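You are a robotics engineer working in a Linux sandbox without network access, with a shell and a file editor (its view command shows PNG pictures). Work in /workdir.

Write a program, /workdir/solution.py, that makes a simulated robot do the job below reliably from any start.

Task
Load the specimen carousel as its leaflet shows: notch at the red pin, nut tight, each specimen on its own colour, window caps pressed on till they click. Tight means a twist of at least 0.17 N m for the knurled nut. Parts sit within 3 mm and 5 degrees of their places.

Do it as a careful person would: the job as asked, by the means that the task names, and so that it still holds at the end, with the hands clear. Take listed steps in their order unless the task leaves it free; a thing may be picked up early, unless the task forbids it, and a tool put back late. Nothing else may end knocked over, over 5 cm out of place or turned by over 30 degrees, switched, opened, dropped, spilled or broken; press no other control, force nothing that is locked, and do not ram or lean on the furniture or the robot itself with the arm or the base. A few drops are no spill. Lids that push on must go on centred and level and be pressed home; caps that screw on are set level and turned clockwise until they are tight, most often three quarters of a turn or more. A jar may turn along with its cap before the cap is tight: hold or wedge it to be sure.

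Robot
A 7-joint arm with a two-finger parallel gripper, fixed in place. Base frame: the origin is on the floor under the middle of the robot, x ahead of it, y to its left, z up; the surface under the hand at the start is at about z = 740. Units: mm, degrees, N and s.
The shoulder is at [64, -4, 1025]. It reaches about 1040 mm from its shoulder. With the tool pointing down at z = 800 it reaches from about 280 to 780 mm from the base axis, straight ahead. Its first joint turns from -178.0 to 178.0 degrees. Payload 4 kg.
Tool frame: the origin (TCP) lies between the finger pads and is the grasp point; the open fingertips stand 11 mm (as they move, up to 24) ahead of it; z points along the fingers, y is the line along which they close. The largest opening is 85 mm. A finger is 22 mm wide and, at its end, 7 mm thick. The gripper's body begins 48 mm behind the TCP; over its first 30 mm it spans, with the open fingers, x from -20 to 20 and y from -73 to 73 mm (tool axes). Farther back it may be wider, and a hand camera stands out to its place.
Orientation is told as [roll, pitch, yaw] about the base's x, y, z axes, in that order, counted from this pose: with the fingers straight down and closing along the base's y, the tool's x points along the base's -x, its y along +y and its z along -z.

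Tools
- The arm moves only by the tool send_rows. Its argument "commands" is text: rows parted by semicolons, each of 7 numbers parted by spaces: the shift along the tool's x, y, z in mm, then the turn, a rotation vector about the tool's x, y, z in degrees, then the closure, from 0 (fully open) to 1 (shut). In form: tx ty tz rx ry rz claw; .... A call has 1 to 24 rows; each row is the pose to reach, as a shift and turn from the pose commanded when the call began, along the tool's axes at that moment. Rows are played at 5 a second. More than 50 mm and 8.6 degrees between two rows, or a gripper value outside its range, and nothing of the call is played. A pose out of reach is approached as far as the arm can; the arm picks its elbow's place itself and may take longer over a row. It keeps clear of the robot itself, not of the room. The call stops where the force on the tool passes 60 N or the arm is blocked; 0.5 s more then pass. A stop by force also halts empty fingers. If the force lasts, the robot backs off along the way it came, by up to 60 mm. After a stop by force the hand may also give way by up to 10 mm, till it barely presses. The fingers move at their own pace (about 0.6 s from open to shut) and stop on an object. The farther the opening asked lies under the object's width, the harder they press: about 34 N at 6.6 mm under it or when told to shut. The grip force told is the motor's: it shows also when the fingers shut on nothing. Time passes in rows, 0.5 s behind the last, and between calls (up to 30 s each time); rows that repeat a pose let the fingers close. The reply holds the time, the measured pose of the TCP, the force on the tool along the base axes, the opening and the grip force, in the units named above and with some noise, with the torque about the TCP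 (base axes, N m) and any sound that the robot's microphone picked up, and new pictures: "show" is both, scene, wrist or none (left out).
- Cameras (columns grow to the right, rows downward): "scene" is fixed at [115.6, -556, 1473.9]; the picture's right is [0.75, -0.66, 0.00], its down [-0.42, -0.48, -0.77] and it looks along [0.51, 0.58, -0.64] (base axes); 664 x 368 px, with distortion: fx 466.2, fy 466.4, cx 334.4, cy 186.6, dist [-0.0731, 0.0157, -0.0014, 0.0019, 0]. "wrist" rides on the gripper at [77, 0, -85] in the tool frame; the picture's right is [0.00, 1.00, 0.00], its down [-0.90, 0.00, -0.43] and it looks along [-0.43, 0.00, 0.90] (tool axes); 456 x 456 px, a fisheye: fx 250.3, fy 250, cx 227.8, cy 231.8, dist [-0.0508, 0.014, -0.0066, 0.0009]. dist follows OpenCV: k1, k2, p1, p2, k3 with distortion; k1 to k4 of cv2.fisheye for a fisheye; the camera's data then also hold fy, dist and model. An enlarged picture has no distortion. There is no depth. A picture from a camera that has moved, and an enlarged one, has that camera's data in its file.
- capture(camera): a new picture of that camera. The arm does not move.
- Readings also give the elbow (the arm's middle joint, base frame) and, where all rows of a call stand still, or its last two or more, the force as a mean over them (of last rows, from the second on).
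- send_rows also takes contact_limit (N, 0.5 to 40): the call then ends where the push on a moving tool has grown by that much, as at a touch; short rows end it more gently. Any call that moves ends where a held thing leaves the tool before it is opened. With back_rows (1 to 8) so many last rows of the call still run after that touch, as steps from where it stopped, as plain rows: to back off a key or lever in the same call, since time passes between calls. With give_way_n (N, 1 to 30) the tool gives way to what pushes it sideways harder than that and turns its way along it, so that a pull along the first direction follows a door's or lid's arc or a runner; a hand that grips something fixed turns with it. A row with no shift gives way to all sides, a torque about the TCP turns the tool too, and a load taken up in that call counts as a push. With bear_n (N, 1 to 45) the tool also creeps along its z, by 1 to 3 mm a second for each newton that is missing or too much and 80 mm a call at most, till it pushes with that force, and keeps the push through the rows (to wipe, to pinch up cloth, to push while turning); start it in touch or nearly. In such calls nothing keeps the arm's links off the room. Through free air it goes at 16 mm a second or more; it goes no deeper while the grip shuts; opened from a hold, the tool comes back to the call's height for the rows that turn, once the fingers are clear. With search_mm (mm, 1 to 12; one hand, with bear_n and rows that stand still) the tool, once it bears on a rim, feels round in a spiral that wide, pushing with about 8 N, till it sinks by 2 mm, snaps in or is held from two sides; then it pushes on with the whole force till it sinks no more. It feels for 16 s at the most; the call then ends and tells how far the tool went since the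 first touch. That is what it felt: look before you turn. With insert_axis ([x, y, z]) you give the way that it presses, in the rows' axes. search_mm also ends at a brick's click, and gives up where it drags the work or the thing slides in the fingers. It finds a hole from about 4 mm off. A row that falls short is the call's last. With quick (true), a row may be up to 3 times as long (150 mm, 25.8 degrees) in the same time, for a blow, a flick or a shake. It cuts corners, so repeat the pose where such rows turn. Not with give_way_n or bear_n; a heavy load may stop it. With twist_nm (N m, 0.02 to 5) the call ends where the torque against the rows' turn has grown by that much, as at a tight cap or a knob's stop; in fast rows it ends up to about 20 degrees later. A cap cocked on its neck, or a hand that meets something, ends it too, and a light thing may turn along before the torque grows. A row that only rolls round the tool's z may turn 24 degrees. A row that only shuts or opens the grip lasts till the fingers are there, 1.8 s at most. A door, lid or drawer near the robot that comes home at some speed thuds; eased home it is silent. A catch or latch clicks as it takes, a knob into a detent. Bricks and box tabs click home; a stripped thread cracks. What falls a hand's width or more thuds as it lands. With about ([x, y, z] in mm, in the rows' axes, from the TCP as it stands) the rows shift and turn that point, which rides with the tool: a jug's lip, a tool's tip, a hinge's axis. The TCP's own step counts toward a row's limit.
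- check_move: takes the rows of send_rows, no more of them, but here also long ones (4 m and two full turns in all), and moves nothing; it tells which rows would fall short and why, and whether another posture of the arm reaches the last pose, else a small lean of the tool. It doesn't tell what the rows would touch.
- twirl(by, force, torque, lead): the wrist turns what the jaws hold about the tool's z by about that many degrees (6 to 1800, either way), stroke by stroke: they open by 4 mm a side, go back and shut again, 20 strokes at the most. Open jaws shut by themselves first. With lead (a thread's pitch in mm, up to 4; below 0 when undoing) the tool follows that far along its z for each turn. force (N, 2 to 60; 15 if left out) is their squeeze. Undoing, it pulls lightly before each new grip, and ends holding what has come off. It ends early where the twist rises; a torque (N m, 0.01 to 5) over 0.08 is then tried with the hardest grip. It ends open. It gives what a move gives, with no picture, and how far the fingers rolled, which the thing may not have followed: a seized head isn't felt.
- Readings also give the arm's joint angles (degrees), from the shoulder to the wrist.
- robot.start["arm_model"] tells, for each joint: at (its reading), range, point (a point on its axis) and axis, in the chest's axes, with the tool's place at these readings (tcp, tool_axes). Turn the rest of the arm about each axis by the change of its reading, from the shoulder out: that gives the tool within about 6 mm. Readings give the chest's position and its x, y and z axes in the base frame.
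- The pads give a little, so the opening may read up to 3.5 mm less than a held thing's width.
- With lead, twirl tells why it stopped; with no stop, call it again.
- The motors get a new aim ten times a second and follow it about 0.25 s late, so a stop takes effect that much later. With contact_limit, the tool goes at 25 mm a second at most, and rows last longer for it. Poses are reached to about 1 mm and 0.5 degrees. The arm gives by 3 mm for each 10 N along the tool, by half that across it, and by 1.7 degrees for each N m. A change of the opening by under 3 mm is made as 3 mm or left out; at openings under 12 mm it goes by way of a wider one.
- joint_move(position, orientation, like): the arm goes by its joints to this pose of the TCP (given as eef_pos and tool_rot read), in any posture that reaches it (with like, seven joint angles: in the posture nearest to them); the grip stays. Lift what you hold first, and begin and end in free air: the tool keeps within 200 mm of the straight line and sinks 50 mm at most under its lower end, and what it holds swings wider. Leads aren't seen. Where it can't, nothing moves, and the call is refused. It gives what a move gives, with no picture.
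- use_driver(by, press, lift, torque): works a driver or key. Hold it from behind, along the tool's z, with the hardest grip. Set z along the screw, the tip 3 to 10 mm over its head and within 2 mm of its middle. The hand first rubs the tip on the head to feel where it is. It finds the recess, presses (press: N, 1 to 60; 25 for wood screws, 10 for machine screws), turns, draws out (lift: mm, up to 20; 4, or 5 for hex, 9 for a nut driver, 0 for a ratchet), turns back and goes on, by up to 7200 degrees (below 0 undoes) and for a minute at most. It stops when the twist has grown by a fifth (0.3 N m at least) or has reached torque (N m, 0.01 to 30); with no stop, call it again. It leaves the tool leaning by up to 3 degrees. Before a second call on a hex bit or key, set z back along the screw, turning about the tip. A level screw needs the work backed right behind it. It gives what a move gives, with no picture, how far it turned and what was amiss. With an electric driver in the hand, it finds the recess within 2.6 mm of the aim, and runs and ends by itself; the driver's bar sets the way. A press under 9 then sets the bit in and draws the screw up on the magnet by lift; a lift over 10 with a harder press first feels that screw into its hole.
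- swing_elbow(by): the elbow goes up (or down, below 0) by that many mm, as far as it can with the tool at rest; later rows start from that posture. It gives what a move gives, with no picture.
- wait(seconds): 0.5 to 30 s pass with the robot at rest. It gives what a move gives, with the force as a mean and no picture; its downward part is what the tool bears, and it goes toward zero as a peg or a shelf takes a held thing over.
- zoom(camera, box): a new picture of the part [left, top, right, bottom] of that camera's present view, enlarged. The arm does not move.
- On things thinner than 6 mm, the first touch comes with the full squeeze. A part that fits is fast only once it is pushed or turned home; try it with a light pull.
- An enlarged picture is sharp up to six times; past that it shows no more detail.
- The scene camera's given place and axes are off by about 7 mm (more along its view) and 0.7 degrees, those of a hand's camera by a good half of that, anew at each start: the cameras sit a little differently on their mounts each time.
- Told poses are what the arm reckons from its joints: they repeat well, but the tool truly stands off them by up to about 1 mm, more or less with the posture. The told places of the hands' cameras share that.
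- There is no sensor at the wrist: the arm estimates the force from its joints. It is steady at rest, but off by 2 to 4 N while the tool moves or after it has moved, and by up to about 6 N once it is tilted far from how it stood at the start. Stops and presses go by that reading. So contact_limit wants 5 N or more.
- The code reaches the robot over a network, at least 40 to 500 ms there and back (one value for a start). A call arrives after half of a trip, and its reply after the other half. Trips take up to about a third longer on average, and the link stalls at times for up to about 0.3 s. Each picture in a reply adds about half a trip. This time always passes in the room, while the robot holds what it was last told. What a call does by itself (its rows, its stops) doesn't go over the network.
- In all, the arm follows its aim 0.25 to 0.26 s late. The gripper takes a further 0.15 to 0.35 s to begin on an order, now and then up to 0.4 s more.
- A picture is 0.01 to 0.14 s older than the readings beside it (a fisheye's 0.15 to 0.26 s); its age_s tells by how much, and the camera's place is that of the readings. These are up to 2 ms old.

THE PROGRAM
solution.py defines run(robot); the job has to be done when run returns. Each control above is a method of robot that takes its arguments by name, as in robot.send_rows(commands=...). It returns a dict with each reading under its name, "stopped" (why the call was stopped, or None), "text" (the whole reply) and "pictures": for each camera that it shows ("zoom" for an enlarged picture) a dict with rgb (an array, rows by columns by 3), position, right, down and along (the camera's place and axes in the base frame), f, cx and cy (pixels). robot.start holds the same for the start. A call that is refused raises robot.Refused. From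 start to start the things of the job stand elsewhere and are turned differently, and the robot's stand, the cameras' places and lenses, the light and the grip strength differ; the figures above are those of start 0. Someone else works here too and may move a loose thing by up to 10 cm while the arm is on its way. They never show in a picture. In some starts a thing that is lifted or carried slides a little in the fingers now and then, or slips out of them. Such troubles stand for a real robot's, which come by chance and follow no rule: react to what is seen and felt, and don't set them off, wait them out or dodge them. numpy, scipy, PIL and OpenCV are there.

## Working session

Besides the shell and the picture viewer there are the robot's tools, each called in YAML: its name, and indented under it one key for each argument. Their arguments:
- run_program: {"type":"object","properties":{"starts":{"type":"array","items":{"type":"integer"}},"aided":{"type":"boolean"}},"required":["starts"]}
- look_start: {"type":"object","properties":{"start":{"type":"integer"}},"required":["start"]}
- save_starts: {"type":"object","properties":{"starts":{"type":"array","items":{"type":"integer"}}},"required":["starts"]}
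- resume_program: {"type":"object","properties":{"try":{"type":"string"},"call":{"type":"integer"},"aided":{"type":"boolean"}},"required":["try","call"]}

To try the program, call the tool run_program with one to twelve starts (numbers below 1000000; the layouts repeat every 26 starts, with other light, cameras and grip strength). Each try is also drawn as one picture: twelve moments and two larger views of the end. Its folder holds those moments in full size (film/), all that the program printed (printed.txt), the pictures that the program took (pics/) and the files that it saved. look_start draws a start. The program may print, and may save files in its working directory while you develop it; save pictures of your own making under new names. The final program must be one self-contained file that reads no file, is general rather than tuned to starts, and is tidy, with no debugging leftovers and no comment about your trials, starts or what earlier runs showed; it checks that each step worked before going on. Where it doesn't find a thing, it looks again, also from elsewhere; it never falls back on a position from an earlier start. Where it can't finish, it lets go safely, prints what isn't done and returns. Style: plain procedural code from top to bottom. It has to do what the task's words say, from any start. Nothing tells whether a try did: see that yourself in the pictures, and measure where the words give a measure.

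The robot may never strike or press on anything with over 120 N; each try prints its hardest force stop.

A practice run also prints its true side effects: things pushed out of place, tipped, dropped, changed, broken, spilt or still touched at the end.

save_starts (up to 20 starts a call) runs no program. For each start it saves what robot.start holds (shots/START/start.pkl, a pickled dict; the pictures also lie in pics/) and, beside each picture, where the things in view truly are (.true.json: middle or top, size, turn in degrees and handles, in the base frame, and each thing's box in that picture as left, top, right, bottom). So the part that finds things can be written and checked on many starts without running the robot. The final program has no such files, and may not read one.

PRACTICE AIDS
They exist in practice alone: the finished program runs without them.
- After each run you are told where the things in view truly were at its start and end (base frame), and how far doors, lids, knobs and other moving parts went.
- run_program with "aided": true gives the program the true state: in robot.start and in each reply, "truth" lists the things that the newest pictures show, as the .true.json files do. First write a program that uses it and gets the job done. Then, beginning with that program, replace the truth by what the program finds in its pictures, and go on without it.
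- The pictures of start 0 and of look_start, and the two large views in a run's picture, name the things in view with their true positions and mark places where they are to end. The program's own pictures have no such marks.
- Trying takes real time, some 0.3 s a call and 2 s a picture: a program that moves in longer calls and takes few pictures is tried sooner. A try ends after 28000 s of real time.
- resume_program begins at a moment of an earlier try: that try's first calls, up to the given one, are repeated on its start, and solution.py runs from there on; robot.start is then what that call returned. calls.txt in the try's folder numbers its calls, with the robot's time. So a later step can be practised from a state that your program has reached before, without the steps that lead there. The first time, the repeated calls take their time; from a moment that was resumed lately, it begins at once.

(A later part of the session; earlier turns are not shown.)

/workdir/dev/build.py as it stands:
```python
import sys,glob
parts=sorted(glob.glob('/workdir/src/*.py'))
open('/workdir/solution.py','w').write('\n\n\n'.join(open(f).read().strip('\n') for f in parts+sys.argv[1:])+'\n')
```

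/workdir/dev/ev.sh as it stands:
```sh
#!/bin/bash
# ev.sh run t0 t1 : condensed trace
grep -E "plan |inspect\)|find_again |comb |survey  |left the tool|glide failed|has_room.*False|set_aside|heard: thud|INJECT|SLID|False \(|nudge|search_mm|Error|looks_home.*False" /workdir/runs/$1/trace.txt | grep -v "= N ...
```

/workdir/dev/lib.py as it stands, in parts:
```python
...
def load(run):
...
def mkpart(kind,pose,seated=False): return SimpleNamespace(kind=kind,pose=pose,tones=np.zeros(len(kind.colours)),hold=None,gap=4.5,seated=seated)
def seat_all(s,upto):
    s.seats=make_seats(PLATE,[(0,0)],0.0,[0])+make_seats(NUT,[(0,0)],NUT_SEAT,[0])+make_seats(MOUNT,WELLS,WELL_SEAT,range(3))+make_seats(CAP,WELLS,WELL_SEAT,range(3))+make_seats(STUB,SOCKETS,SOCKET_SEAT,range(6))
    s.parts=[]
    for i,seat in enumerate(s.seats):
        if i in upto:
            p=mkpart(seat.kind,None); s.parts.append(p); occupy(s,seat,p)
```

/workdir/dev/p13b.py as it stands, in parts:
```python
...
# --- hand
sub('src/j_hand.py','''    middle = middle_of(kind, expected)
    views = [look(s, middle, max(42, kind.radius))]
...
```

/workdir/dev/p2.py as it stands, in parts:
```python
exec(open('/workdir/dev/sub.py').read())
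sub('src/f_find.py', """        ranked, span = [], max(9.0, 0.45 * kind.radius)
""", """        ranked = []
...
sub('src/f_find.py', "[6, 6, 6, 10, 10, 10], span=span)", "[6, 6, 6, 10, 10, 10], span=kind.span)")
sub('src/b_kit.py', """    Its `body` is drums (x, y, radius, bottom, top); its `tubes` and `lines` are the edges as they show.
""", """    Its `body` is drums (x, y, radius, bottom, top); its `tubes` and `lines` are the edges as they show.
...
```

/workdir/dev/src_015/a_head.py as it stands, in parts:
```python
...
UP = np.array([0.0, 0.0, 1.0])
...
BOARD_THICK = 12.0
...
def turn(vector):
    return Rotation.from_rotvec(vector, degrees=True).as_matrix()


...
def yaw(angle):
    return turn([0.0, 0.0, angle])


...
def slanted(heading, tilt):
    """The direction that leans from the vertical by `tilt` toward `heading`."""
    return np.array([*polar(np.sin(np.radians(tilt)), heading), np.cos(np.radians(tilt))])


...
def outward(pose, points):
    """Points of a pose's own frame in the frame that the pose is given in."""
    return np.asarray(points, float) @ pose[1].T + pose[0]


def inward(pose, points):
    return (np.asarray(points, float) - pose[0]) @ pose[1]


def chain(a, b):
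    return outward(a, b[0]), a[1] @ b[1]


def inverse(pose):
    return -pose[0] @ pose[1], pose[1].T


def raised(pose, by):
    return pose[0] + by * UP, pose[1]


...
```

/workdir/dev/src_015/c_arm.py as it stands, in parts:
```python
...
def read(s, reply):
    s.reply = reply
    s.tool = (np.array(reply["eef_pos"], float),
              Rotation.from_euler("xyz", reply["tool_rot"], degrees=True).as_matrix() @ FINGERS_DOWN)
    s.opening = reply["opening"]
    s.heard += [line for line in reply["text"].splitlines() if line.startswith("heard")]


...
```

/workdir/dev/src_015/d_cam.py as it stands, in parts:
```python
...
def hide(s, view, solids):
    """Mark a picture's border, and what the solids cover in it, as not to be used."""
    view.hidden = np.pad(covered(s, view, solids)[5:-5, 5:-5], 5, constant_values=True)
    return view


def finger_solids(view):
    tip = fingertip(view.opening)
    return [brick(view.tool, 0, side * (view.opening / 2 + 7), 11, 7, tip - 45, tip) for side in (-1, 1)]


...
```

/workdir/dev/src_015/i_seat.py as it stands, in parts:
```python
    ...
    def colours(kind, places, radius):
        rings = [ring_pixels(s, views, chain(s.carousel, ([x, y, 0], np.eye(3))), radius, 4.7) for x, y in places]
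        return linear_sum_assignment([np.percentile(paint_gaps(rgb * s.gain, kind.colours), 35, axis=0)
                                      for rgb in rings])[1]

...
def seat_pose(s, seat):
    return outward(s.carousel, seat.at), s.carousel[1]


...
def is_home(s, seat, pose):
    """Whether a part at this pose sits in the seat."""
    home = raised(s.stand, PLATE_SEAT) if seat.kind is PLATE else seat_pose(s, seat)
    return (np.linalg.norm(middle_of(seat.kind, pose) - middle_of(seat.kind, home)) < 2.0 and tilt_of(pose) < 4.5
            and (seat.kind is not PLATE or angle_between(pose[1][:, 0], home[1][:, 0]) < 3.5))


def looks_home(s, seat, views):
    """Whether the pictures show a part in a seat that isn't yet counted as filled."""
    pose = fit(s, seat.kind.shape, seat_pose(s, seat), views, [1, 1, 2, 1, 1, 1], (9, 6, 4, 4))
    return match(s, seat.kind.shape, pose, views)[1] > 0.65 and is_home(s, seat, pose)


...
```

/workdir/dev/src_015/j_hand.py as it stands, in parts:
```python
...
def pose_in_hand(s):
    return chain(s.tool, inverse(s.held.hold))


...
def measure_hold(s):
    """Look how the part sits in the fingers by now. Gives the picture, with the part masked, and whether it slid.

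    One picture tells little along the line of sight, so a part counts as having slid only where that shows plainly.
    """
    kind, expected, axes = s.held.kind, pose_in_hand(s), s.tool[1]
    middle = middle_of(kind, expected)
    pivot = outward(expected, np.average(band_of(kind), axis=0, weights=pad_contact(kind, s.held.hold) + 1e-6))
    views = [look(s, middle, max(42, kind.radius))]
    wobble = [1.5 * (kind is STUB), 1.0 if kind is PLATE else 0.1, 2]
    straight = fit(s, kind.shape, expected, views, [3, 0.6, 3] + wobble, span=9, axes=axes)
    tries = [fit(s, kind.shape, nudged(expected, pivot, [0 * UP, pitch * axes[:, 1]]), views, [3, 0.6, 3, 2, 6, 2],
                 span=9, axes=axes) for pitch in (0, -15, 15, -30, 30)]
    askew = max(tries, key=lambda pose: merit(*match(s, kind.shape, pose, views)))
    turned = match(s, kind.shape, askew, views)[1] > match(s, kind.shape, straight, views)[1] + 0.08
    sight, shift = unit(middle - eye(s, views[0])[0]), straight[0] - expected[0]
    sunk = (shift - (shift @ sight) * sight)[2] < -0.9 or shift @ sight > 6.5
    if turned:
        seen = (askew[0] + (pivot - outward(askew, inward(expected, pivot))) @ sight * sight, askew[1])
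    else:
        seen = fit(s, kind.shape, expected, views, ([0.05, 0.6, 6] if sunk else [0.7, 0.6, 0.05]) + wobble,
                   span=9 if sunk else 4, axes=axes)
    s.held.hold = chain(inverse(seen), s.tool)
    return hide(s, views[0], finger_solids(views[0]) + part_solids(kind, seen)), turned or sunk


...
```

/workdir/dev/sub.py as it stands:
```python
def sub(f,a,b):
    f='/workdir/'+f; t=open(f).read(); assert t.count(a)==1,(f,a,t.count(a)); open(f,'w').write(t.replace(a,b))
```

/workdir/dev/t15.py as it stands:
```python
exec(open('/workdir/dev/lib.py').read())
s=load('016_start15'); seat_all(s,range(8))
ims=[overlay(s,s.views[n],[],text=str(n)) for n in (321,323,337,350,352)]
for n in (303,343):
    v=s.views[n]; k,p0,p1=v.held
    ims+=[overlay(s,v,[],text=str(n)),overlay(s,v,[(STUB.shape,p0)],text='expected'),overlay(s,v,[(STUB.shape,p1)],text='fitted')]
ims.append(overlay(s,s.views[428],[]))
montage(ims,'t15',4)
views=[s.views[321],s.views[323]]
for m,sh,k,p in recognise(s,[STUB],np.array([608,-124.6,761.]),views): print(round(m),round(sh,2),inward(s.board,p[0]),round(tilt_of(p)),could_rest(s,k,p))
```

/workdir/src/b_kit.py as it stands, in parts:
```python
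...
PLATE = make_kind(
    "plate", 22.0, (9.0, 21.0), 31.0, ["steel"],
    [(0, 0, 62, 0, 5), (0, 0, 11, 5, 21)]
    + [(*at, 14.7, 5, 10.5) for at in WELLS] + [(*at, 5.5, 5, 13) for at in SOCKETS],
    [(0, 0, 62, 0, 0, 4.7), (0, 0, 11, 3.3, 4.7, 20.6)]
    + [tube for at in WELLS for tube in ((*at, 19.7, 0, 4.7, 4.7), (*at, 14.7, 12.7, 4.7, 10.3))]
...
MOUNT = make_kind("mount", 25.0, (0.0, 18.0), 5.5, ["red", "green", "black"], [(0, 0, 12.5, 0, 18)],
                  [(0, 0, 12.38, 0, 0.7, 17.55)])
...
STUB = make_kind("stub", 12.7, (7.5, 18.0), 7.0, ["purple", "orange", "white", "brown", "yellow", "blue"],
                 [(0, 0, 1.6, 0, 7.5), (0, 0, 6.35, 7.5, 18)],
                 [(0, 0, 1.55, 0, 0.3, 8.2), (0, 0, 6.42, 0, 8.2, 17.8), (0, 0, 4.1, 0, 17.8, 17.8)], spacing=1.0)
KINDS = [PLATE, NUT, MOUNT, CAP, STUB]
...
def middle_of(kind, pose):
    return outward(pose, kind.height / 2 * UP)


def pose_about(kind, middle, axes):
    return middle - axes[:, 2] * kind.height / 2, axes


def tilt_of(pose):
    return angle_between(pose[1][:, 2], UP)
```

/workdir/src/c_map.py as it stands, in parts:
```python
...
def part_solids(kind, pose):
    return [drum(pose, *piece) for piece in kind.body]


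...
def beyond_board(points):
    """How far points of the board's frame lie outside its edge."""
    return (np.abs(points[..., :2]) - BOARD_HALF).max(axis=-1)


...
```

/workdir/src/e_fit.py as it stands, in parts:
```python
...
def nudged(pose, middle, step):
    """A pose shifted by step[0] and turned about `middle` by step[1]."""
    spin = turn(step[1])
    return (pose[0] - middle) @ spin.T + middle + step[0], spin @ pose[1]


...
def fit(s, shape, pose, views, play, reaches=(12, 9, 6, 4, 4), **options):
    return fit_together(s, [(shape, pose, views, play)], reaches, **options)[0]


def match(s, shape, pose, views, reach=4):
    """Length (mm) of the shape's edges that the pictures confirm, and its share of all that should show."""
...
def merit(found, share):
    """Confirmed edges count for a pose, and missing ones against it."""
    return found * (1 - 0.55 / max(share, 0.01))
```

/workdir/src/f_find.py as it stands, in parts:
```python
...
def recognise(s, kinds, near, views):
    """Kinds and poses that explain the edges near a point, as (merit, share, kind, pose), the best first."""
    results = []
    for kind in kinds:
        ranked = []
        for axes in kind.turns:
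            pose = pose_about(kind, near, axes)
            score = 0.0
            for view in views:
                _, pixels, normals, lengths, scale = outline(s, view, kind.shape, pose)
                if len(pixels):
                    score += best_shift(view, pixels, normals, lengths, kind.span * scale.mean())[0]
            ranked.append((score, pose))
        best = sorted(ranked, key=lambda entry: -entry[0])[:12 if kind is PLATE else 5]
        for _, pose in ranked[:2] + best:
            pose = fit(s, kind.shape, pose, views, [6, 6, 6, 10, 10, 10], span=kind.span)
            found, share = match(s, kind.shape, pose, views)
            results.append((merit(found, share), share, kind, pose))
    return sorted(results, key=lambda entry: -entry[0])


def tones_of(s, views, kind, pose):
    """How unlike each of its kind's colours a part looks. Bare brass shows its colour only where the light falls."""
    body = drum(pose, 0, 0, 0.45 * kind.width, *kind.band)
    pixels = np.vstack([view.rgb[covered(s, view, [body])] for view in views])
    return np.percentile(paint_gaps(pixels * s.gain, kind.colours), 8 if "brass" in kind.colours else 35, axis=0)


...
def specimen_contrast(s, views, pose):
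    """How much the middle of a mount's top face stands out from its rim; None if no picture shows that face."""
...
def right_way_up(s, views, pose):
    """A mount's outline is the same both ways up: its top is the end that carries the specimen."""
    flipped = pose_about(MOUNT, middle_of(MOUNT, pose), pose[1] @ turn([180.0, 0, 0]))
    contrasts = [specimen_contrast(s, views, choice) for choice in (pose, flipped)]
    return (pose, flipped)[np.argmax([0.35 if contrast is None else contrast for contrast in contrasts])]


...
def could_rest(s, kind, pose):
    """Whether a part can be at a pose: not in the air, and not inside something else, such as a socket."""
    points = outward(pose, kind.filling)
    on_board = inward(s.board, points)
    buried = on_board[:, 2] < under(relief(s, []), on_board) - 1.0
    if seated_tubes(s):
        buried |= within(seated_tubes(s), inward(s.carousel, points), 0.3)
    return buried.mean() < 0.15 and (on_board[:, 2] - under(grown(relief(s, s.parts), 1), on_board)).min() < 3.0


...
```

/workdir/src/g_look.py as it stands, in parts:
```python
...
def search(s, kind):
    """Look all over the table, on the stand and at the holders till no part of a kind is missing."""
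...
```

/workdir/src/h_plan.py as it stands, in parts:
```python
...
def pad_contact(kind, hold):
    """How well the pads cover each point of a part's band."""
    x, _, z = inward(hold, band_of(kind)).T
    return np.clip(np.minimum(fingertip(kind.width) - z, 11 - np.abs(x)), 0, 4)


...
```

View /workdir/pics/t16.png

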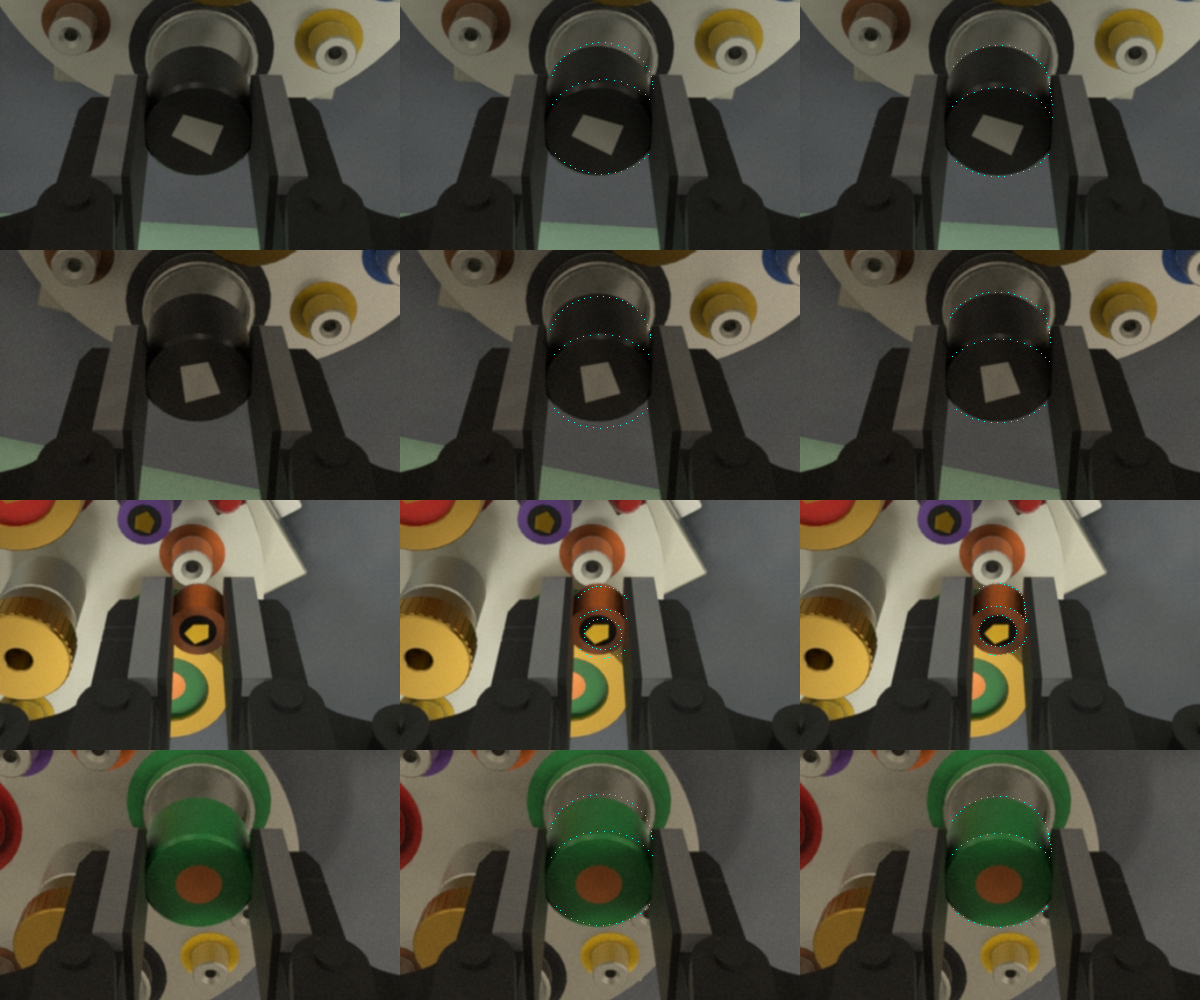

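```bash
cd /workdir && cat > dev/p3.py <<'EOF'
exec(open('/workdir/dev/sub.py').read())
sub('src/b_kit.py', """def tilt_of(pose):""", """def upside_down(kind, pose):
    \"\"\"The pose turned over so that the band, which looks much the same both ways up, stays where it is.\"\"\"
    return outward(pose, sum(kind.band) * UP), pose[1] @ turn([180.0, 0, 0])


def tilt_of(pose):""")
sub('src/f_find.py', """        for _, pose in ranked[:2] + best:
            pose = fit(s, kind.shape, pose, views, [6, 6, 6, 10, 10, 10], span=kind.span)
            found, share = match(s, kind.shape, pose, views)
            results.append((merit(found, share), share, kind, pose))
""", """        play = [6, 6, 6, 10, 10, 10]
        poses = [fit(s, kind.shape, pose, views, play, span=kind.span) for _, pose in ranked[:2] + best]
        poses += [fit(s, kind.shape, upside_down(kind, pose), views, play) for pose in poses if kind is not PLATE]
        for pose in poses:
            found, share = match(s, kind.shape, pose, views)
            results.append((merit(found, share), share, kind, pose))
""")
sub('src/f_find.py', """    flipped = pose_about(MOUNT, middle_of(MOUNT, pose), pose[1] @ turn([180.0, 0, 0]))
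    contrasts = [specimen_contrast(s, views, choice) for choice in (pose, flipped)]
    return (pose, flipped)[np.argmax([0.35 if contrast is None else contrast for contrast in contrasts])]
""", """    choices = [pose, upside_down(MOUNT, pose)]
    contrasts = [specimen_contrast(s, views, choice) for choice in choices]
    return choices[np.argmax([0.35 if contrast is None else contrast for contrast in contrasts])]
""")
sub('src/f_find.py', """    points = outward(pose, kind.filling)
    on_board = inward(s.board, points)
""", """    corners = inward(s.board, np.vstack(part_solids(kind, pose)))
    if (corners[:, 2] + BOARD_THICK * (beyond_board(corners) > -3)).min() < -4.0:
        return False
    points = outward(pose, kind.filling)
    on_board = inward(s.board, points)
""")
sub('src/i_seat.py', """    \"\"\"Whether the pictures show a part in a seat that isn't yet counted as filled.\"\"\"
    pose = fit(s, seat.kind.shape, seat_pose(s, seat), views, [1, 1, 2, 1, 1, 1], (9, 6, 4, 4))
    return match(s, seat.kind.shape, pose, views)[1] > 0.65 and is_home(s, seat, pose)
""", """    \"\"\"Whether the pictures show a part, the right way up, in a seat that isn't yet counted as filled.\"\"\"
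    kind, play = seat.kind, [1, 1, 2, 1, 1, 1]
    pose = fit(s, kind.shape, seat_pose(s, seat), views, play, span=2.5)
    share = match(s, kind.shape, pose, views)[1]
    if kind is MOUNT:
        upright = right_way_up(s, views, pose) is pose
    else:
        upright = share > match(s, kind.shape, fit(s, kind.shape, upside_down(kind, pose), views, play), views)[1]
    return upright and share > 0.75 and is_home(s, seat, pose)
""")
sub('src/j_hand.py', """    wobble = [1.5 * (kind is STUB), 1.0 if kind is PLATE else 0.1, 2]
    straight = fit(s, kind.shape, expected, views, [3, 0.6, 3] + wobble, span=9, axes=axes)
    tries = [fit(s, kind.shape, nudged(expected, pivot, [0 * UP, pitch * axes[:, 1]]), views, [3, 0.6, 3, 2, 6, 2],
                 span=9, axes=axes) for pitch in (0, -15, 15, -30, 30)]
""", """    wobble = [1.5 * (kind is STUB), 1.0 if kind is PLATE else 0.1, 2]
    near, far = [fit(s, kind.shape, expected, views, [3, 0.6, 3] + wobble, span=span, axes=axes) for span in (3.5, 9)]
    strayed = match(s, kind.shape, far, views)[1] > match(s, kind.shape, near, views)[1] + 0.1
    straight, span = (far, 9) if strayed else (near, 3.5)
    tries = [fit(s, kind.shape, nudged(expected, pivot, [0 * UP, pitch * axes[:, 1]]), views, [3, 0.6, 3, 2, 6, 2],
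                 span=span, axes=axes) for pitch in (0, -15, 15, -30, 30)]
""")
sub('src/j_hand.py', """                   span=9 if sunk else 4, axes=axes)
    s.held.hold = chain(inverse(seen), s.tool)
""", """                   span=span, axes=axes)
    if pad_contact(kind, chain(inverse(seen), s.tool)).any():
        s.held.hold = chain(inverse(seen), s.tool)
""")
EOF
python dev/p3.py
cat > dev/t_hold3.py <<'EOF'
exec(open('/workdir/dev/lib.py').read())
import collections
K={k.name:k for k in KINDS}; stat=collections.defaultdict(list)
for run in sys.argv[1:]:
    s=load(run); s.seats=[]
    for n,v in s.views.items():
        if not hasattr(v,'held'): continue
        name,p0,p1=v.held; kind=K[name]; s.tool=v.tool
        look=lambda s,a,b: hide(s,v,finger_solids(v))
        res=[]
        for up in (0,3,6):
            s.held=mkpart(kind,p0); s.held.hold=chain(inverse(raised(p0,up)),v.tool)
            _,slid=measure_hold(s); p=pose_in_hand(s); res.append((p,slid))
        d0=res[0][0][0]-p1[0]
        if np.linalg.norm(d0)>0.4 or res[0][1]: print(run,n,name,'vs logged',d0,'vs expected',res[0][0][0]-p0[0],res[0][1])
        for up,(p,slid) in zip((3,6),res[1:]):
            d=p[0]-res[0][0][0]; stat[name,up].append((np.linalg.norm(d[:2]),abs(d[2])))
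for k,x in sorted(stat.items()):
    x=np.array(x); print(k,len(x),'xy',np.percentile(x[:,0],[50,80,100]),'z',np.percentile(x[:,1],[50,80,100]))
EOF
python dev/t15.py; python dev/t_hold3.py 016_start13 016_start14 016_start15 015_start28 015_start34
```

```text
67 0.93 [ -57.72 -273.39   17.83] 179 True
67 0.93 [ -57.72 -273.39   17.82] 179 True
67 0.93 [ -57.73 -273.39   17.83] 179 True
67 0.92 [ -57.73 -273.38   17.83] 179 True
67 0.92 [ -57.73 -273.38   17.83] 179 True
36 0.75 [ -57.54 -273.54   -8.19] 0 False
36 0.74 [ -57.54 -273.54   -8.18] 0 False
35 0.74 [ -57.45 -273.67   -8.31] 1 False
34 0.73 [ -57.59 -273.82   -8.37] 2 False
32 0.72 [ -57.2  -273.1    -8.11] 3 False
-3 0.53 [ -60.5  -272.34  -10.52] 12 False
-3 0.53 [ -60.5  -272.34  -10.52] 12 False
-13 0.48 [ -56.23 -272.27   13.4 ] 174 False
-13 0.48 [ -56.23 -272.27   13.4 ] 174 False
016_start14 176 mount vs logged [-0. -0.  0.] vs expected [0.26 0.71 0.59] True
016_start15 185 mount vs logged [-0.  0. -0.] vs expected [ 2.06  1.01 -0.09] True
016_start15 303 stub vs logged [-1.93 -2.09 16.07] vs expected [-0.17  0.04 -0.01] False
016_start15 343 stub vs logged [ 0.41  1.07 12.76] vs expected [0.19 1.17 0.  ] False
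('cap', 3) 17 xy [0.96 1.84 3.18] z [1.62 2.99 3.22]
('cap', 6) 17 xy [0.65 0.95 6.03] z [0.97 1.64 7.6 ]
('mount', 3) 14 xy [1.39 1.56 1.66] z [1.95 3.   3.01]
('mount', 6) 14 xy [0.32 0.52 2.78] z [0.46 0.93 3.68]
('nut', 3) 5 xy [0.26 1.93 2.52] z [0.46 2.99 2.99]
('nut', 6) 5 xy [0.26 0.38 0.79] z [0.36 0.48 0.52]
('plate', 3) 5 xy [0.33 1.08 1.33] z [0.79 2.83 3.18]
('plate', 6) 5 xy [0.09 0.36 0.48] z [0.27 1.07 2.23]
('stub', 3) 36 xy [1.59 2.08 3.92] z [1.82 3.   3.25]
('stub', 6) 36 xy [0.48 0.91 4.42] z [0.78 1.62 6.56]
```

```bash
cd /workdir && cat > dev/t_home.py <<'EOF'
exec(open('/workdir/dev/lib.py').read())
import re,collections
stat=collections.defaultdict(list)
for run in sys.argv[1:]:
    s=load(run); L=open(f'/workdir/runs/{run}/trace.txt').read().split('\n'); done=set(); final=s.carousel
    seat_all(s,[])
    for a,b in zip(L,L[1:]):
        m=re.search(r'looks_home +seat\((\w+) (\w+)\) \[(.*)\] -> (\w+)',b)
        if not m: continue
        at=np.array(re.search(r'b\[(.*?)\]',a)[1].split(),float); views=[s.views[int(x[1:])] for x in m[3].split()]
        s.carousel=final
        i=min([i for i,x in enumerate(s.seats) if x.kind.name==m[1]],key=lambda i:np.linalg.norm(inward(s.board,seat_pose(s,s.seats[i])[0])-at))
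        seat_all(s,done-{i}); seat=s.seats[i]; k=seat.kind
        r=looks_home(s,seat,views)
        pose=fit(s,k.shape,seat_pose(s,seat),views,[1,1,2,1,1,1],span=2.5); sh=match(s,k.shape,pose,views)[1]
        o=specimen_contrast(s,views,pose) if k is MOUNT else match(s,k.shape,fit(s,k.shape,upside_down(k,pose),views,[1,1,2,1,1,1]),views)[1]
        stat[k.name].append((sh,o if k is MOUNT else sh-o))
        if not r or m[4]!='True' or sh<0.86: print(run,b.split()[0],m[1],m[2],'was',m[4],'now',r,round(sh,2),round(o,2),inward(seat_pose(s,seat),pose[0]),round(tilt_of(pose),1))
        if m[4]=='True': done.add(i)
for k,x in stat.items():
    x=np.array(x); print(k,len(x),'share',np.sort(x[:,0])[:5],'margin',np.sort(x[:,1])[:6])
EOF
python dev/t_home.py 016_start13 016_start14 016_start15 015_start28 015_start30 015_start34 015_start37
```

```text
016_start14 799.4 stub orange was False now True 0.98 0.84 [-0.87 -0.25 -0.11] 0.4
016_start15 893.4 stub yellow was True now False 0.76 0.94 [0.63 1.09 0.3 ] 0.2
016_start15 1102.5 stub yellow was True now False 0.79 0.95 [0.72 1.4  0.28] 0.9
015_start28 1131.9 stub brown was False now True 0.96 0.85 [-0.91 -0.28  0.35] 0.2
plate 7 share [0.94 0.94 0.95 0.95 0.95] margin [0.66 0.67 0.67 0.68 0.69 0.7 ]
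nut 7 share [0.94 0.96 0.96 0.97 0.97] margin [0.3  0.31 0.32 0.32 0.33 0.33]
mount 21 share [0.9  0.92 0.92 0.93 0.93] margin [0.74 0.8  0.82 0.82 0.82 0.85]
cap 42 share [0.93 0.93 0.94 0.94 0.95] margin [0.29 0.29 0.3  0.3  0.31 0.31]
stub 86 share [0.76 0.79 0.91 0.92 0.92] margin [-0.18 -0.16  0.02  0.02  0.03  0.03]
```

```bash
cd /workdir && sed -e "s/^        stat\[k.name\].append.*/        if k is STUB: stat[k.name].append((sh-o,merit(*match(s,k.shape,pose,views))\/merit(*match(s,k.shape,fit(s,k.shape,upside_down(k,pose),views,[1,1,2,1,1,1]),views))))/" -e "s/np.sort(x\[:,1\])\[:6\]/np.sort(x[:,1])[:12]/" -e "s/^        if not r or.*//" dev/t_home.py > dev/t_home2.py; python dev/t_home2.py 016_start13 016_start14 016_start15 015_start28 015_start30 015_start34 015_start37
```

```text
stub 86 share [-0.18 -0.17  0.02  0.02  0.03] margin [0.56 0.61 1.12 1.12 1.12 1.12 1.12 1.13 1.13 1.13 1.13 1.14]
```

```bash
cd /workdir && cat > dev/p4.py <<'EOF'
exec(open('/workdir/dev/sub.py').read())
sub('src/i_seat.py', """    share = match(s, kind.shape, pose, views)[1]
    if kind is MOUNT:
        upright = right_way_up(s, views, pose) is pose
    else:
        upright = share > match(s, kind.shape, fit(s, kind.shape, upside_down(kind, pose), views, play), views)[1]
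""", """    found, share = match(s, kind.shape, pose, views)
    if kind is MOUNT:
        upright = right_way_up(s, views, pose) is pose
    else:
        rival = fit(s, kind.shape, upside_down(kind, pose), views, play)
        upright = merit(found, share) > merit(*match(s, kind.shape, rival, views))
""")
EOF
python dev/p4.py
sed -e "s/^        stat\[k.name\].append.*/        if k is STUB or k is MOUNT: t=tones_of(s,views,k,pose); c=k.colours.index(m[2]); stat[k.name+m[2]].append((t[c],np.delete(t,c).min()-t[c]))/" -e "s/np.sort(x\[:,0\])\[:5\]/np.sort(x[:,0])[-3:]/" -e "s/if not r or.*<0.86:/if not r:/" dev/t_home.py > dev/t_home2.py; python dev/t_home2.py 016_start13 016_start14 016_start15 015_start28 015_start30 015_start34 015_start37
```

```text
016_start15 893.4 stub yellow was True now False 0.76 0.94 [0.63 1.09 0.3 ] 0.2
016_start15 1102.5 stub yellow was True now False 0.79 0.95 [0.72 1.4  0.28] 0.9
mountred 7 share [0.16 0.16 0.17] margin [0.68 0.68 0.69 0.7  0.71 0.72]
mountgreen 7 share [0.1  0.1  0.16] margin [0.42 0.48 0.49 0.49 0.49 0.5 ]
mountblack 7 share [0.1 0.1 0.1] margin [0.49 0.49 0.5  0.52 0.52 0.53]
stuborange 15 share [0.25 0.25 0.27] margin [0.06 0.07 0.07 0.1  0.1  0.1 ]
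stubwhite 14 share [0.11 0.12 0.12] margin [0.38 0.39 0.4  0.4  0.41 0.41]
stubbrown 15 share [0.18 0.18 0.19] margin [0.34 0.35 0.36 0.36 0.37 0.37]
stubyellow 14 share [0.33 0.9  0.98] margin [-0.8  -0.72  0.06  0.06  0.06  0.08]
stubblue 14 share [0.19 0.2  0.2 ] margin [0.23 0.23 0.24 0.25 0.25 0.26]
stubpurple 14 share [0.15 0.16 0.16] margin [0.38 0.38 0.39 0.39 0.39 0.4 ]
```

```bash
cd /workdir && cat > dev/t_tone.py <<'EOF'
exec(open('/workdir/dev/lib.py').read())
import re,itertools
for run in sys.argv[1:]:
    s=load(run); s.seats=[]; s.parts=[]; L=open(f'/workdir/runs/{run}/trace.txt').read().split('\n')
    zs=[(float(l.split()[1]),int(l.split()[0])+1) for l in open(f'/workdir/runs/{run}/calls.txt') if 'zoom' in l]
    T=[];t0=0;names=[]
    for l in L:
        if 'inspect  [' in l: t0=float(l.split()[0])
        if ' plan ' in l: break
        m=re.search(r'= <stub (\w+) \S+ b\[(.*?)\] tilt (\S+)@(-?\d+)',l)
        if m:
            t1=float(l.split()[0]); views=[s.views[n] for t,n in zs if t0+0.5<t<t1+0.5]
            z=slanted(float(m[4]),float(m[3])); pose=(outward(s.board,np.array(m[2].split(),float)),yaw(float(m[4]))@turn([0,float(m[3]),0]))
            T.append(tones_of(s,views,STUB,pose)); names.append(m[3])
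    T=np.array(T)
    if len(T)!=6: print(run,len(T)); continue
    c=sorted((sum(T[i,p[i]] for i in range(6)),p) for p in itertools.permutations(range(6)))
    print(run,'margin %.2f'%(c[1][0]-c[0][0]),[STUB.colours[a]+names[i] for i,(a,b) in enumerate(zip(c[0][1],c[1][1])) if a!=b])
    if run==sys.argv[1]: print(T[np.argsort(c[0][1])])
EOF
python dev/t_tone.py 016_start13 016_start14 016_start15 015_start28 015_start30 015_start34 015_start37
```

```text
016_start13 margin 0.43 ['yellow0.0', 'orange0.0']
[[0.11 1.08 0.6  0.65 1.32 0.57]
 [0.99 0.22 0.82 0.35 0.47 1.35]
 [0.51 0.87 0.05 0.52 1.04 0.71]
 [0.7  0.55 0.71 0.18 0.79 1.01]
 [1.16 0.37 0.87 0.51 0.2  1.43]
 [0.46 1.32 0.76 0.89 1.51 0.26]]
016_start14 margin 0.48 ['orange0.0', 'yellow0.0']
016_start15 margin 0.49 ['orange90.0', 'yellow0.0']
015_start28 margin 0.48 ['orange0.0', 'yellow0.0']
015_start30 margin 0.50 ['orange0.0', 'yellow0.0']
015_start34 margin 0.48 ['orange0.0', 'yellow0.0']
015_start37 margin 0.47 ['orange0.0', 'yellow0.0']
```

```bash
cd /workdir && cat > dev/p5.py <<'EOF'
exec(open('/workdir/dev/sub.py').read())
sub('src/i_seat.py', """Whether the pictures show a part, the right way up, in a seat that isn't yet counted as filled.""",
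 """Whether the pictures show the right part, the right way up, in a seat that isn't yet counted as filled.""")
sub('src/i_seat.py', """    return upright and share > 0.75 and is_home(s, seat, pose)
""", """    if not (upright and share > 0.75 and is_home(s, seat, pose)):
        return False
    tones = tones_of(s, views, kind, pose)
    return tones[seat.colour] < tones.min() + 0.15
""")
EOF
python dev/p5.py; awk '$1>=930 && $1<=1012' runs/016_start13/trace.txt | cut -c1-200 | sed -e 's/  */ /g' | tail -28; dev/ev.sh 016_start13 1012 1200;  awk '$1>=532 && $1<=552' runs/016_start14/trace.txt | cut -c1-200 | sed -e 's/  */ /g' | tail -12
```

```text
 962.9 match 20 0.23 b[ -99.9 -222.7 1.1] tilt 58.1@-77 [v357]
 962.9 = False (pick) 
 962.9 find_again <stub purple 0.11 b[-104.8 -206.8 1.1] tilt 58.1@-77> False
 962.9 inspect [stub] [ 549.9 -116.6 757.9]
 985.8 = <stub purple 0.08 b[-104. -210.4 6.3] tilt 90.0@-74> (inspect) 
 985.8 survey [[-130 0] [-130 250] [70 250] [70 0] [70 -250] [-130 -250]]
 1008.9 = [v368 v370 v372 v374 v376 v378] (survey) 
 1008.9 take_stock [v368 v370 v372 v374 v376 v378]
 1008.9 spots spot(r10 [-10. -72.]) spot(r8 [ 14. -70.]) spot(r4 [-101. -224.])
 1008.9 = None (take_stock) 
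 1008.9 = None (find_again) 3cpu
 1008.9 = None (carry) 3cpu
 1008.9 plan 45.2 goal(final=False entry=0.0 drop=0 b[ 28.1 203.9 6.3] tilt 90.0@-154) pitch 90 inhand [-7.5 0. 22. ] j [-14. 45. 0. 94. -0. 42. 119.] [26. 67. 0. 41. 0. 72. 0.]
 1008.9 carry <stub purple 0.08 b[-104. -210.4 6.3] tilt 90.0@-74> seat(stub purple) ([-5.7 21.2 5.3] lean 90) ([682.2 301.2 758.3] lean 90) goal(final=False entry=0.0 drop=0 b[ 28.1 203.9 6.3
 1008.9 pick <stub purple 0.08 b[-104. -210.4 6.3] tilt 90.0@-74> ([-5.7 21.2 5.3] lean 90)
 1066.0 find_again <stub purple 0.08 b[ 28.1 203.9 6.3] tilt 90.0@-154> True
 1086.5 = <stub purple 0.08 b[ 29.3 204.5 6.3] tilt 90.0@-155> (inspect) 
 1086.5 plan 34.0 goal(final=False entry=7.0 drop=0 b[ -90. -175. 1.] tilt 0.0@0) pitch 30 inhand [-7.5 -0. 22. ] j [ 26. 59. 0. 115. -1. -53. 0.] [-3. 67. 0. 49. 9. 93. 16.]
 1142.6 find_again <stub purple 0.08 b[ -90. -175. 1.] tilt 0.0@0> True
 1150.1 = <stub purple 0.14 b[ -92.2 -174.3 0. ] tilt 0.0@137> (inspect) 
 1150.1 plan 10.9 goal(final=True entry=7.0 drop=0.0 b[40.6 11.8 33.9] tilt 0.0@168) pitch 0 inhand [ 0. 0. 23.] j [-9. 44. 0. 93. 0. 43. -1.] [ 10. 57. 0. 56. 0. 67. -69.]
 533.2 carry <cap brass 0.08 b[108.7 -53.5 0. ] tilt 0.0@-126> seat(cap brass) ([-2.5 0. 32. ] lean 0) ([672.7 86.1 785. ] lean 180) goal(final=True entry=18.0 drop=0.0 b[18.4 36.1 33. ] tilt 0
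 533.2 pick <cap brass 0.08 b[108.7 -53.5 0. ] tilt 0.0@-126> ([-2.5 0. 32. ] lean 0)
 537.3 match 281 0.90 b[109. -53.2 0. ] tilt 0.0@-76 [v186]
 537.3 #187 send_rows {'contact_limit': 10} p [760.3, -3.1, 795.3] F [0.0, -0.5, -0.3] open 42.5 q [-1, 69, -3, 33, 3, 77, -1] 
 539.0 #188 send_rows {'contact_limit': 8} p [760.9, -3.2, 784.0] F [-0.3, 0.3, 1.5] open 42.5 q [-1, 70, -3, 33, 3, 77, 0] 
 542.5 #190 send_rows {} p [761.3, -3.3, 814.5] F [0.3, 0.6, -0.4] open 0.0 q [-1, 69, -3, 31, 2, 80, 0] stopped in row 4: the held thing left the tool; the commanded pose is now the measured one
 543.7 glide failed #190 ([760.7 -3.2 814. ] lean 0) ([761.3 -3.3 814.5] lean 1) [-1.3, 68.8, -3.2, 31.0, 2.5, 80.3, -0.2] stopped in row 4: the held thing left the tool; the commanded pose is 
 543.7 = False (pick) 
 543.7 find_again <cap brass 0.08 b[109.4 -53. 30.5] tilt 0.5@-79> False
 543.7 inspect [cap] [763.7 -3.1 762. ]
 549.1 = <cap brass 0.09 b[106.7 -53.3 0. ] tilt 0.0@-109> (inspect) 
 549.1 survey [[-130 0] [-130 250] [70 250] [70 0] [70 -250] [-130 -250]]
```

```bash
cd /workdir && cat dev/mkres.py dev/resume.py; sed -n '346,354p' runs/016_start15/calls.txt; grep -m1 read_seats runs/016_start15/trace.txt | cut -c1-400
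```

```text
# mkres.py RUN "filled indices" [extra files]: build a solution that resumes with that run's state
import sys,pickle,subprocess,numpy as np
d=pickle.load(open(f'/workdir/runs/{sys.argv[1]}/log.pkl','rb'))
st=pickle.load(open('/workdir/shots/0/start.pkl','rb'))
S={k:(tuple(np.asarray(y).tolist() for y in d[k]) if isinstance(d[k],tuple) else np.asarray(d[k]).round(3).tolist()) for k in ("mount","board","stand","gain","leaflets","carousel")}
open('/workdir/dev/_state.py','w').write(f"\n_STATE={S}\n_FILLED={sys.argv[2]}\n_MODEL={ {k:st[k] for k in ('arm_model','chest position')} }\n")
subprocess.run(['python','/workdir/dev/build.py','/workdir/dev/dbg.py','/workdir/dev/_state.py','/workdir/dev/resume.py']+sys.argv[3:])

# ---- practice only: go on from a moment of an earlier try, with its measured state
def _restore(s):
    for k, x in _STATE.items(): setattr(s, k, (np.array(x[0]), np.array(x[1])) if isinstance(x, tuple) else np.array(x, np.float32 if k == "gain" else float))
    _D.s = s
    s.seats = make_seats(PLATE, [(0, 0)], 0.0, [0]); p = SimpleNamespace(kind=PLATE, tones=np.zeros(1), hold=None, gap=None)
    s.parts = [p]; occupy(s, s.seats[0], p); withdraw(s)
    views = view_carousel(s); measure_carousel(s, views)
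    s.seats += make_seats(NUT, [(0, 0)], NUT_SEAT, [0]) + make_seats(MOUNT, WELLS, WELL_SEAT, [0, 2, 1]) + make_seats(CAP, WELLS, WELL_SEAT, range(3)) + make_seats(STUB, SOCKETS, SOCKET_SEAT, range(6))
    for i, seat in enumerate(s.seats[1:], 1):
        if i in _FILLED:
            p = SimpleNamespace(kind=seat.kind, tones=np.zeros(len(seat.kind.colours)), hold=None, gap=None); s.parts.append(p); occupy(s, seat, p); seat.fast = True
    take_stock(s, survey(s, SURVEYS[0]))
def load_carousel(s):
    _restore(s)
    return _task(s)
def _task(s):
    for kind in KINDS:
        if not fill(s, kind): return [kind.name]
    return [] if final_check(s) else ["check"]
_ma = measure_arm
def measure_arm(s):
    s.robot.start = dict(s.robot.start, **_MODEL); _ma(s)
_run1 = _run
def _run(robot):
    robot.start = dict(robot.start, pictures=robot.capture(camera="wrist")["pictures"]); _run1(robot)
346 884.1 s send_rows
347 885.6 s send_rows
348 889.4 s send_rows
349 889.6 s zoom
350 893.4 s send_rows
351 893.5 s zoom
352 899.9 s send_rows
353 900.1 s zoom
354 902.0 s send_rows
  223.1     read_seats  [v108 v110 v113] -> [seat(nut brass) seat(mount red) seat(mount black) seat(mount green) seat(cap brass) seat(cap brass) seat(cap brass) seat(stub purple) seat(stub orange) seat(stub white) seat(stub brown) seat(stub yellow) seat(stub blue)]  
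```

```bash
cd /workdir && python dev/mkres.py 016_start15 "[1,2,3,4,5,6,7,8,10,11]"
```

```text
(no output)
```

resume_program:
  try: "016_start15"
  call: 347

```text
start 15: the program ran to its end; ended at 1464 s after 239 calls; force stops 0; side effects: none; picture: runs/017_start15/film.png
truly, at the start (base frame, mm): carousel plate middle [704.0, 365.0, 762.0], turned -65.0 degrees; polished mount middle [505.0, 331.0, 754.0], turned 12.0 degrees; polished mount middle [577.0, 275.0, 761.0], turned -90.0 degrees; polished mount middle [505.0, 281.0, 754.0], turned -57.0 degrees; tall stub middle [615.0, -178.0, 749.0], turned -53.0 degrees; tall stub middle [819.0, 126.0, 749.0], turned 106.0 degrees; tall stub middle [498.0, -90.0, 746.0], turned -88.0 degrees; tall stub middle [550.0, -64.0, 761.0], turned 85.0 degrees; tall stub middle [557.0, -120.0, 761.0], turned 145.0 degrees; tall stub middle [742.0, 242.0, 761.0], turned -170.0 degrees; knurled nut middle [659.0, 240.0, 760.0], turned 23.0 degrees; window cap middle [766.0, 52.0, 762.0], turned -93.0 degrees; window cap middle [727.0, -35.0, 762.0], turned -90.0 degrees; window cap middle [771.0, -156.0, 762.0], turned -25.0 degrees
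truly, at the end (base frame, mm): carousel plate middle [652.0, 150.0, 790.0], turned -89.0 degrees; polished mount middle [612.0, 149.0, 794.0], turned -153.0 degrees; polished mount middle [673.0, 115.0, 794.0], turned -124.0 degrees; polished mount middle [671.0, 184.0, 794.0], turned 143.0 degrees; tall stub middle [619.0, 115.0, 795.0], turned 164.0 degrees; tall stub middle [641.0, 103.0, 795.0], turned 103.0 degrees; tall stub middle [694.0, 140.0, 795.0], turned 25.0 degrees; tall stub middle [694.0, 162.0, 795.0], turned 82.0 degrees; tall stub middle [639.0, 196.0, 795.0], turned 162.0 degrees; tall stub middle [618.0, 183.0, 795.0], turned -123.0 degrees; knurled nut middle [652.0, 150.0, 809.0], turned -32.0 degrees; window cap middle [671.0, 185.0, 795.0], turned 10.0 degrees; window cap middle [673.0, 116.0, 795.0], turned -15.0 degrees; window cap middle [612.0, 149.0, 795.0], turned -13.0 degrees; loading stand middle [652.0, 150.0, 781.0], turned -89.0 degrees; carousel kit board middle [652.0, 150.0, 750.0], turned -90.0 degrees
The carousel is loaded.
t=1463 1094:find_again(stub); 1155:find_again(stub); 1307:slid(stub); 1330:find_again(stub); 1382:find_again(stub); 1422:search(stub)
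```

```bash
cd /workdir && dev/ev.sh 017_start15 900 1470 | cut -c1-190; python dev/build.py dev/dbg.py
```

```text
 908.0 survey
 936.2 = <stub blue 0.13 b[165.3 -23.9 -12. ] tilt 0.0@118> (inspect) 
 957.3 = <stub orange 0.12 b[-146. -240.2 -5.7] tilt 90.0@-179> (inspect) 
 993.0 plan 6.5 goal(final=True entry=7.0 drop=0.0 b[-12.9 -46.6 34.1] tilt 0.0@-147) pitch 10 inhand [ 0. -0. 22.] j [ 9. 74. 0. 28. -0. 68. 1.] [11. 44. 0. 86. 1. 40. -5.]
 1023.2 plan 40.6 goal(final=False entry=0.0 drop=0 b[ 27.8 204.5 6.3] tilt 90.0@-150) pitch 90 inhand [ 0. 0. 21.] j [-12. 41. 0. 107. 0. 32. 13.] [30. 71. 0. 33. -0. 76. -0.]
 1076.8 find_again <stub orange 0.12 b[ 27.8 204.5 6.3] tilt 90.0@-150> True
 1093.9 = <stub orange 0.11 b[ 28. 204.3 6.3] tilt 90.0@-150> (inspect) 
 1093.9 plan 33.8 goal(final=False entry=7.0 drop=0 b[ -90. -175. 1.] tilt 0.0@0) pitch 30 inhand [-7.5 -0. 22. ] j [ 29. 59. 0. 110. 1. -49. -0.] [ 2. 67. 0. 49. 7. 93. 12.]
 1148.6 find_again <stub orange 0.11 b[ -90. -175. 1.] tilt 0.0@0> True
 1155.3 = <stub orange 0.16 b[ -90.9 -175.1 0. ] tilt 0.0@164> (inspect) 
 1155.3 plan 10.8 goal(final=True entry=7.0 drop=0.0 b[ 40.2 -10.6 34. ] tilt 0.0@-143) pitch 0 inhand [ 0. 0. 23.] j [-3. 44. 0. 94. 0. 42. -2.] [12. 58. 0. 54. -0. 68. 44.]
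 1187.4 survey
 1234.4 comb
 1276.2 = <stub white 0.15 b[-35.3 -31.7 59.2] tilt 179.9@75> (inspect) 
 1276.2 plan 59.0 goal(final=False entry=0.0 drop=11 b[-210.2 -7.6 5.4] tilt 90.0@122) pitch 135 inhand [-7.5 0. 23. ] j [ 34. 59. 0. 70. 44. 74. -131.] [ -6. 56. 0. 94. -38. 66. -26.]
 1306.8 hold shift [-0.0, -0.69, 1.57] turn [0.1 0. 0.3] share 0.89 SLID
 1313.3 find_again <stub white 0.15 b[-210.2 -7.6 -5.6] tilt 90.0@122> True
 1330.5 = <stub yellow 0.15 b[-201.4 -21.8 -5.6] tilt 90.0@123> (inspect) 
 1330.5 plan 31.2 goal(final=False entry=0.0 drop=0 b[ 27.8 204.5 6.3] tilt 90.0@-150) pitch 90 inhand [ 0. -0. 21.] j [ 20. 38. 0. 113. 0. 28. -77.] [30. 71. 0. 33. -0. 76. -0.]
 1364.8 find_again <stub yellow 0.15 b[ 27.8 204.5 6.3] tilt 90.0@-150> True
 1381.8 = <stub yellow 0.16 b[ 25.9 207.4 6.3] tilt 90.0@-149> (inspect) 
 1381.8 plan 28.5 goal(final=True entry=7.0 drop=0.0 b[-34.8 -34.9 34. ] tilt 0.0@-136) pitch 30 inhand [-7.5 0. 21. ] j [ 29. 59. 0. 110. 3. -49. -3.] [ -1. 40. 0. 108. -64. 24. -75.]
 1418.9 #224 send_rows {'bear_n': 14, 'search_mm': 4, 'insert_axis': [0.5045, -0.009, 0.8633]} p [607.0, 102.9, 813.0] F [-1.8, -2.5, 1.9] open 12.2 q [-11, 41, -12, 108, -60, 18, -76] the t
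```

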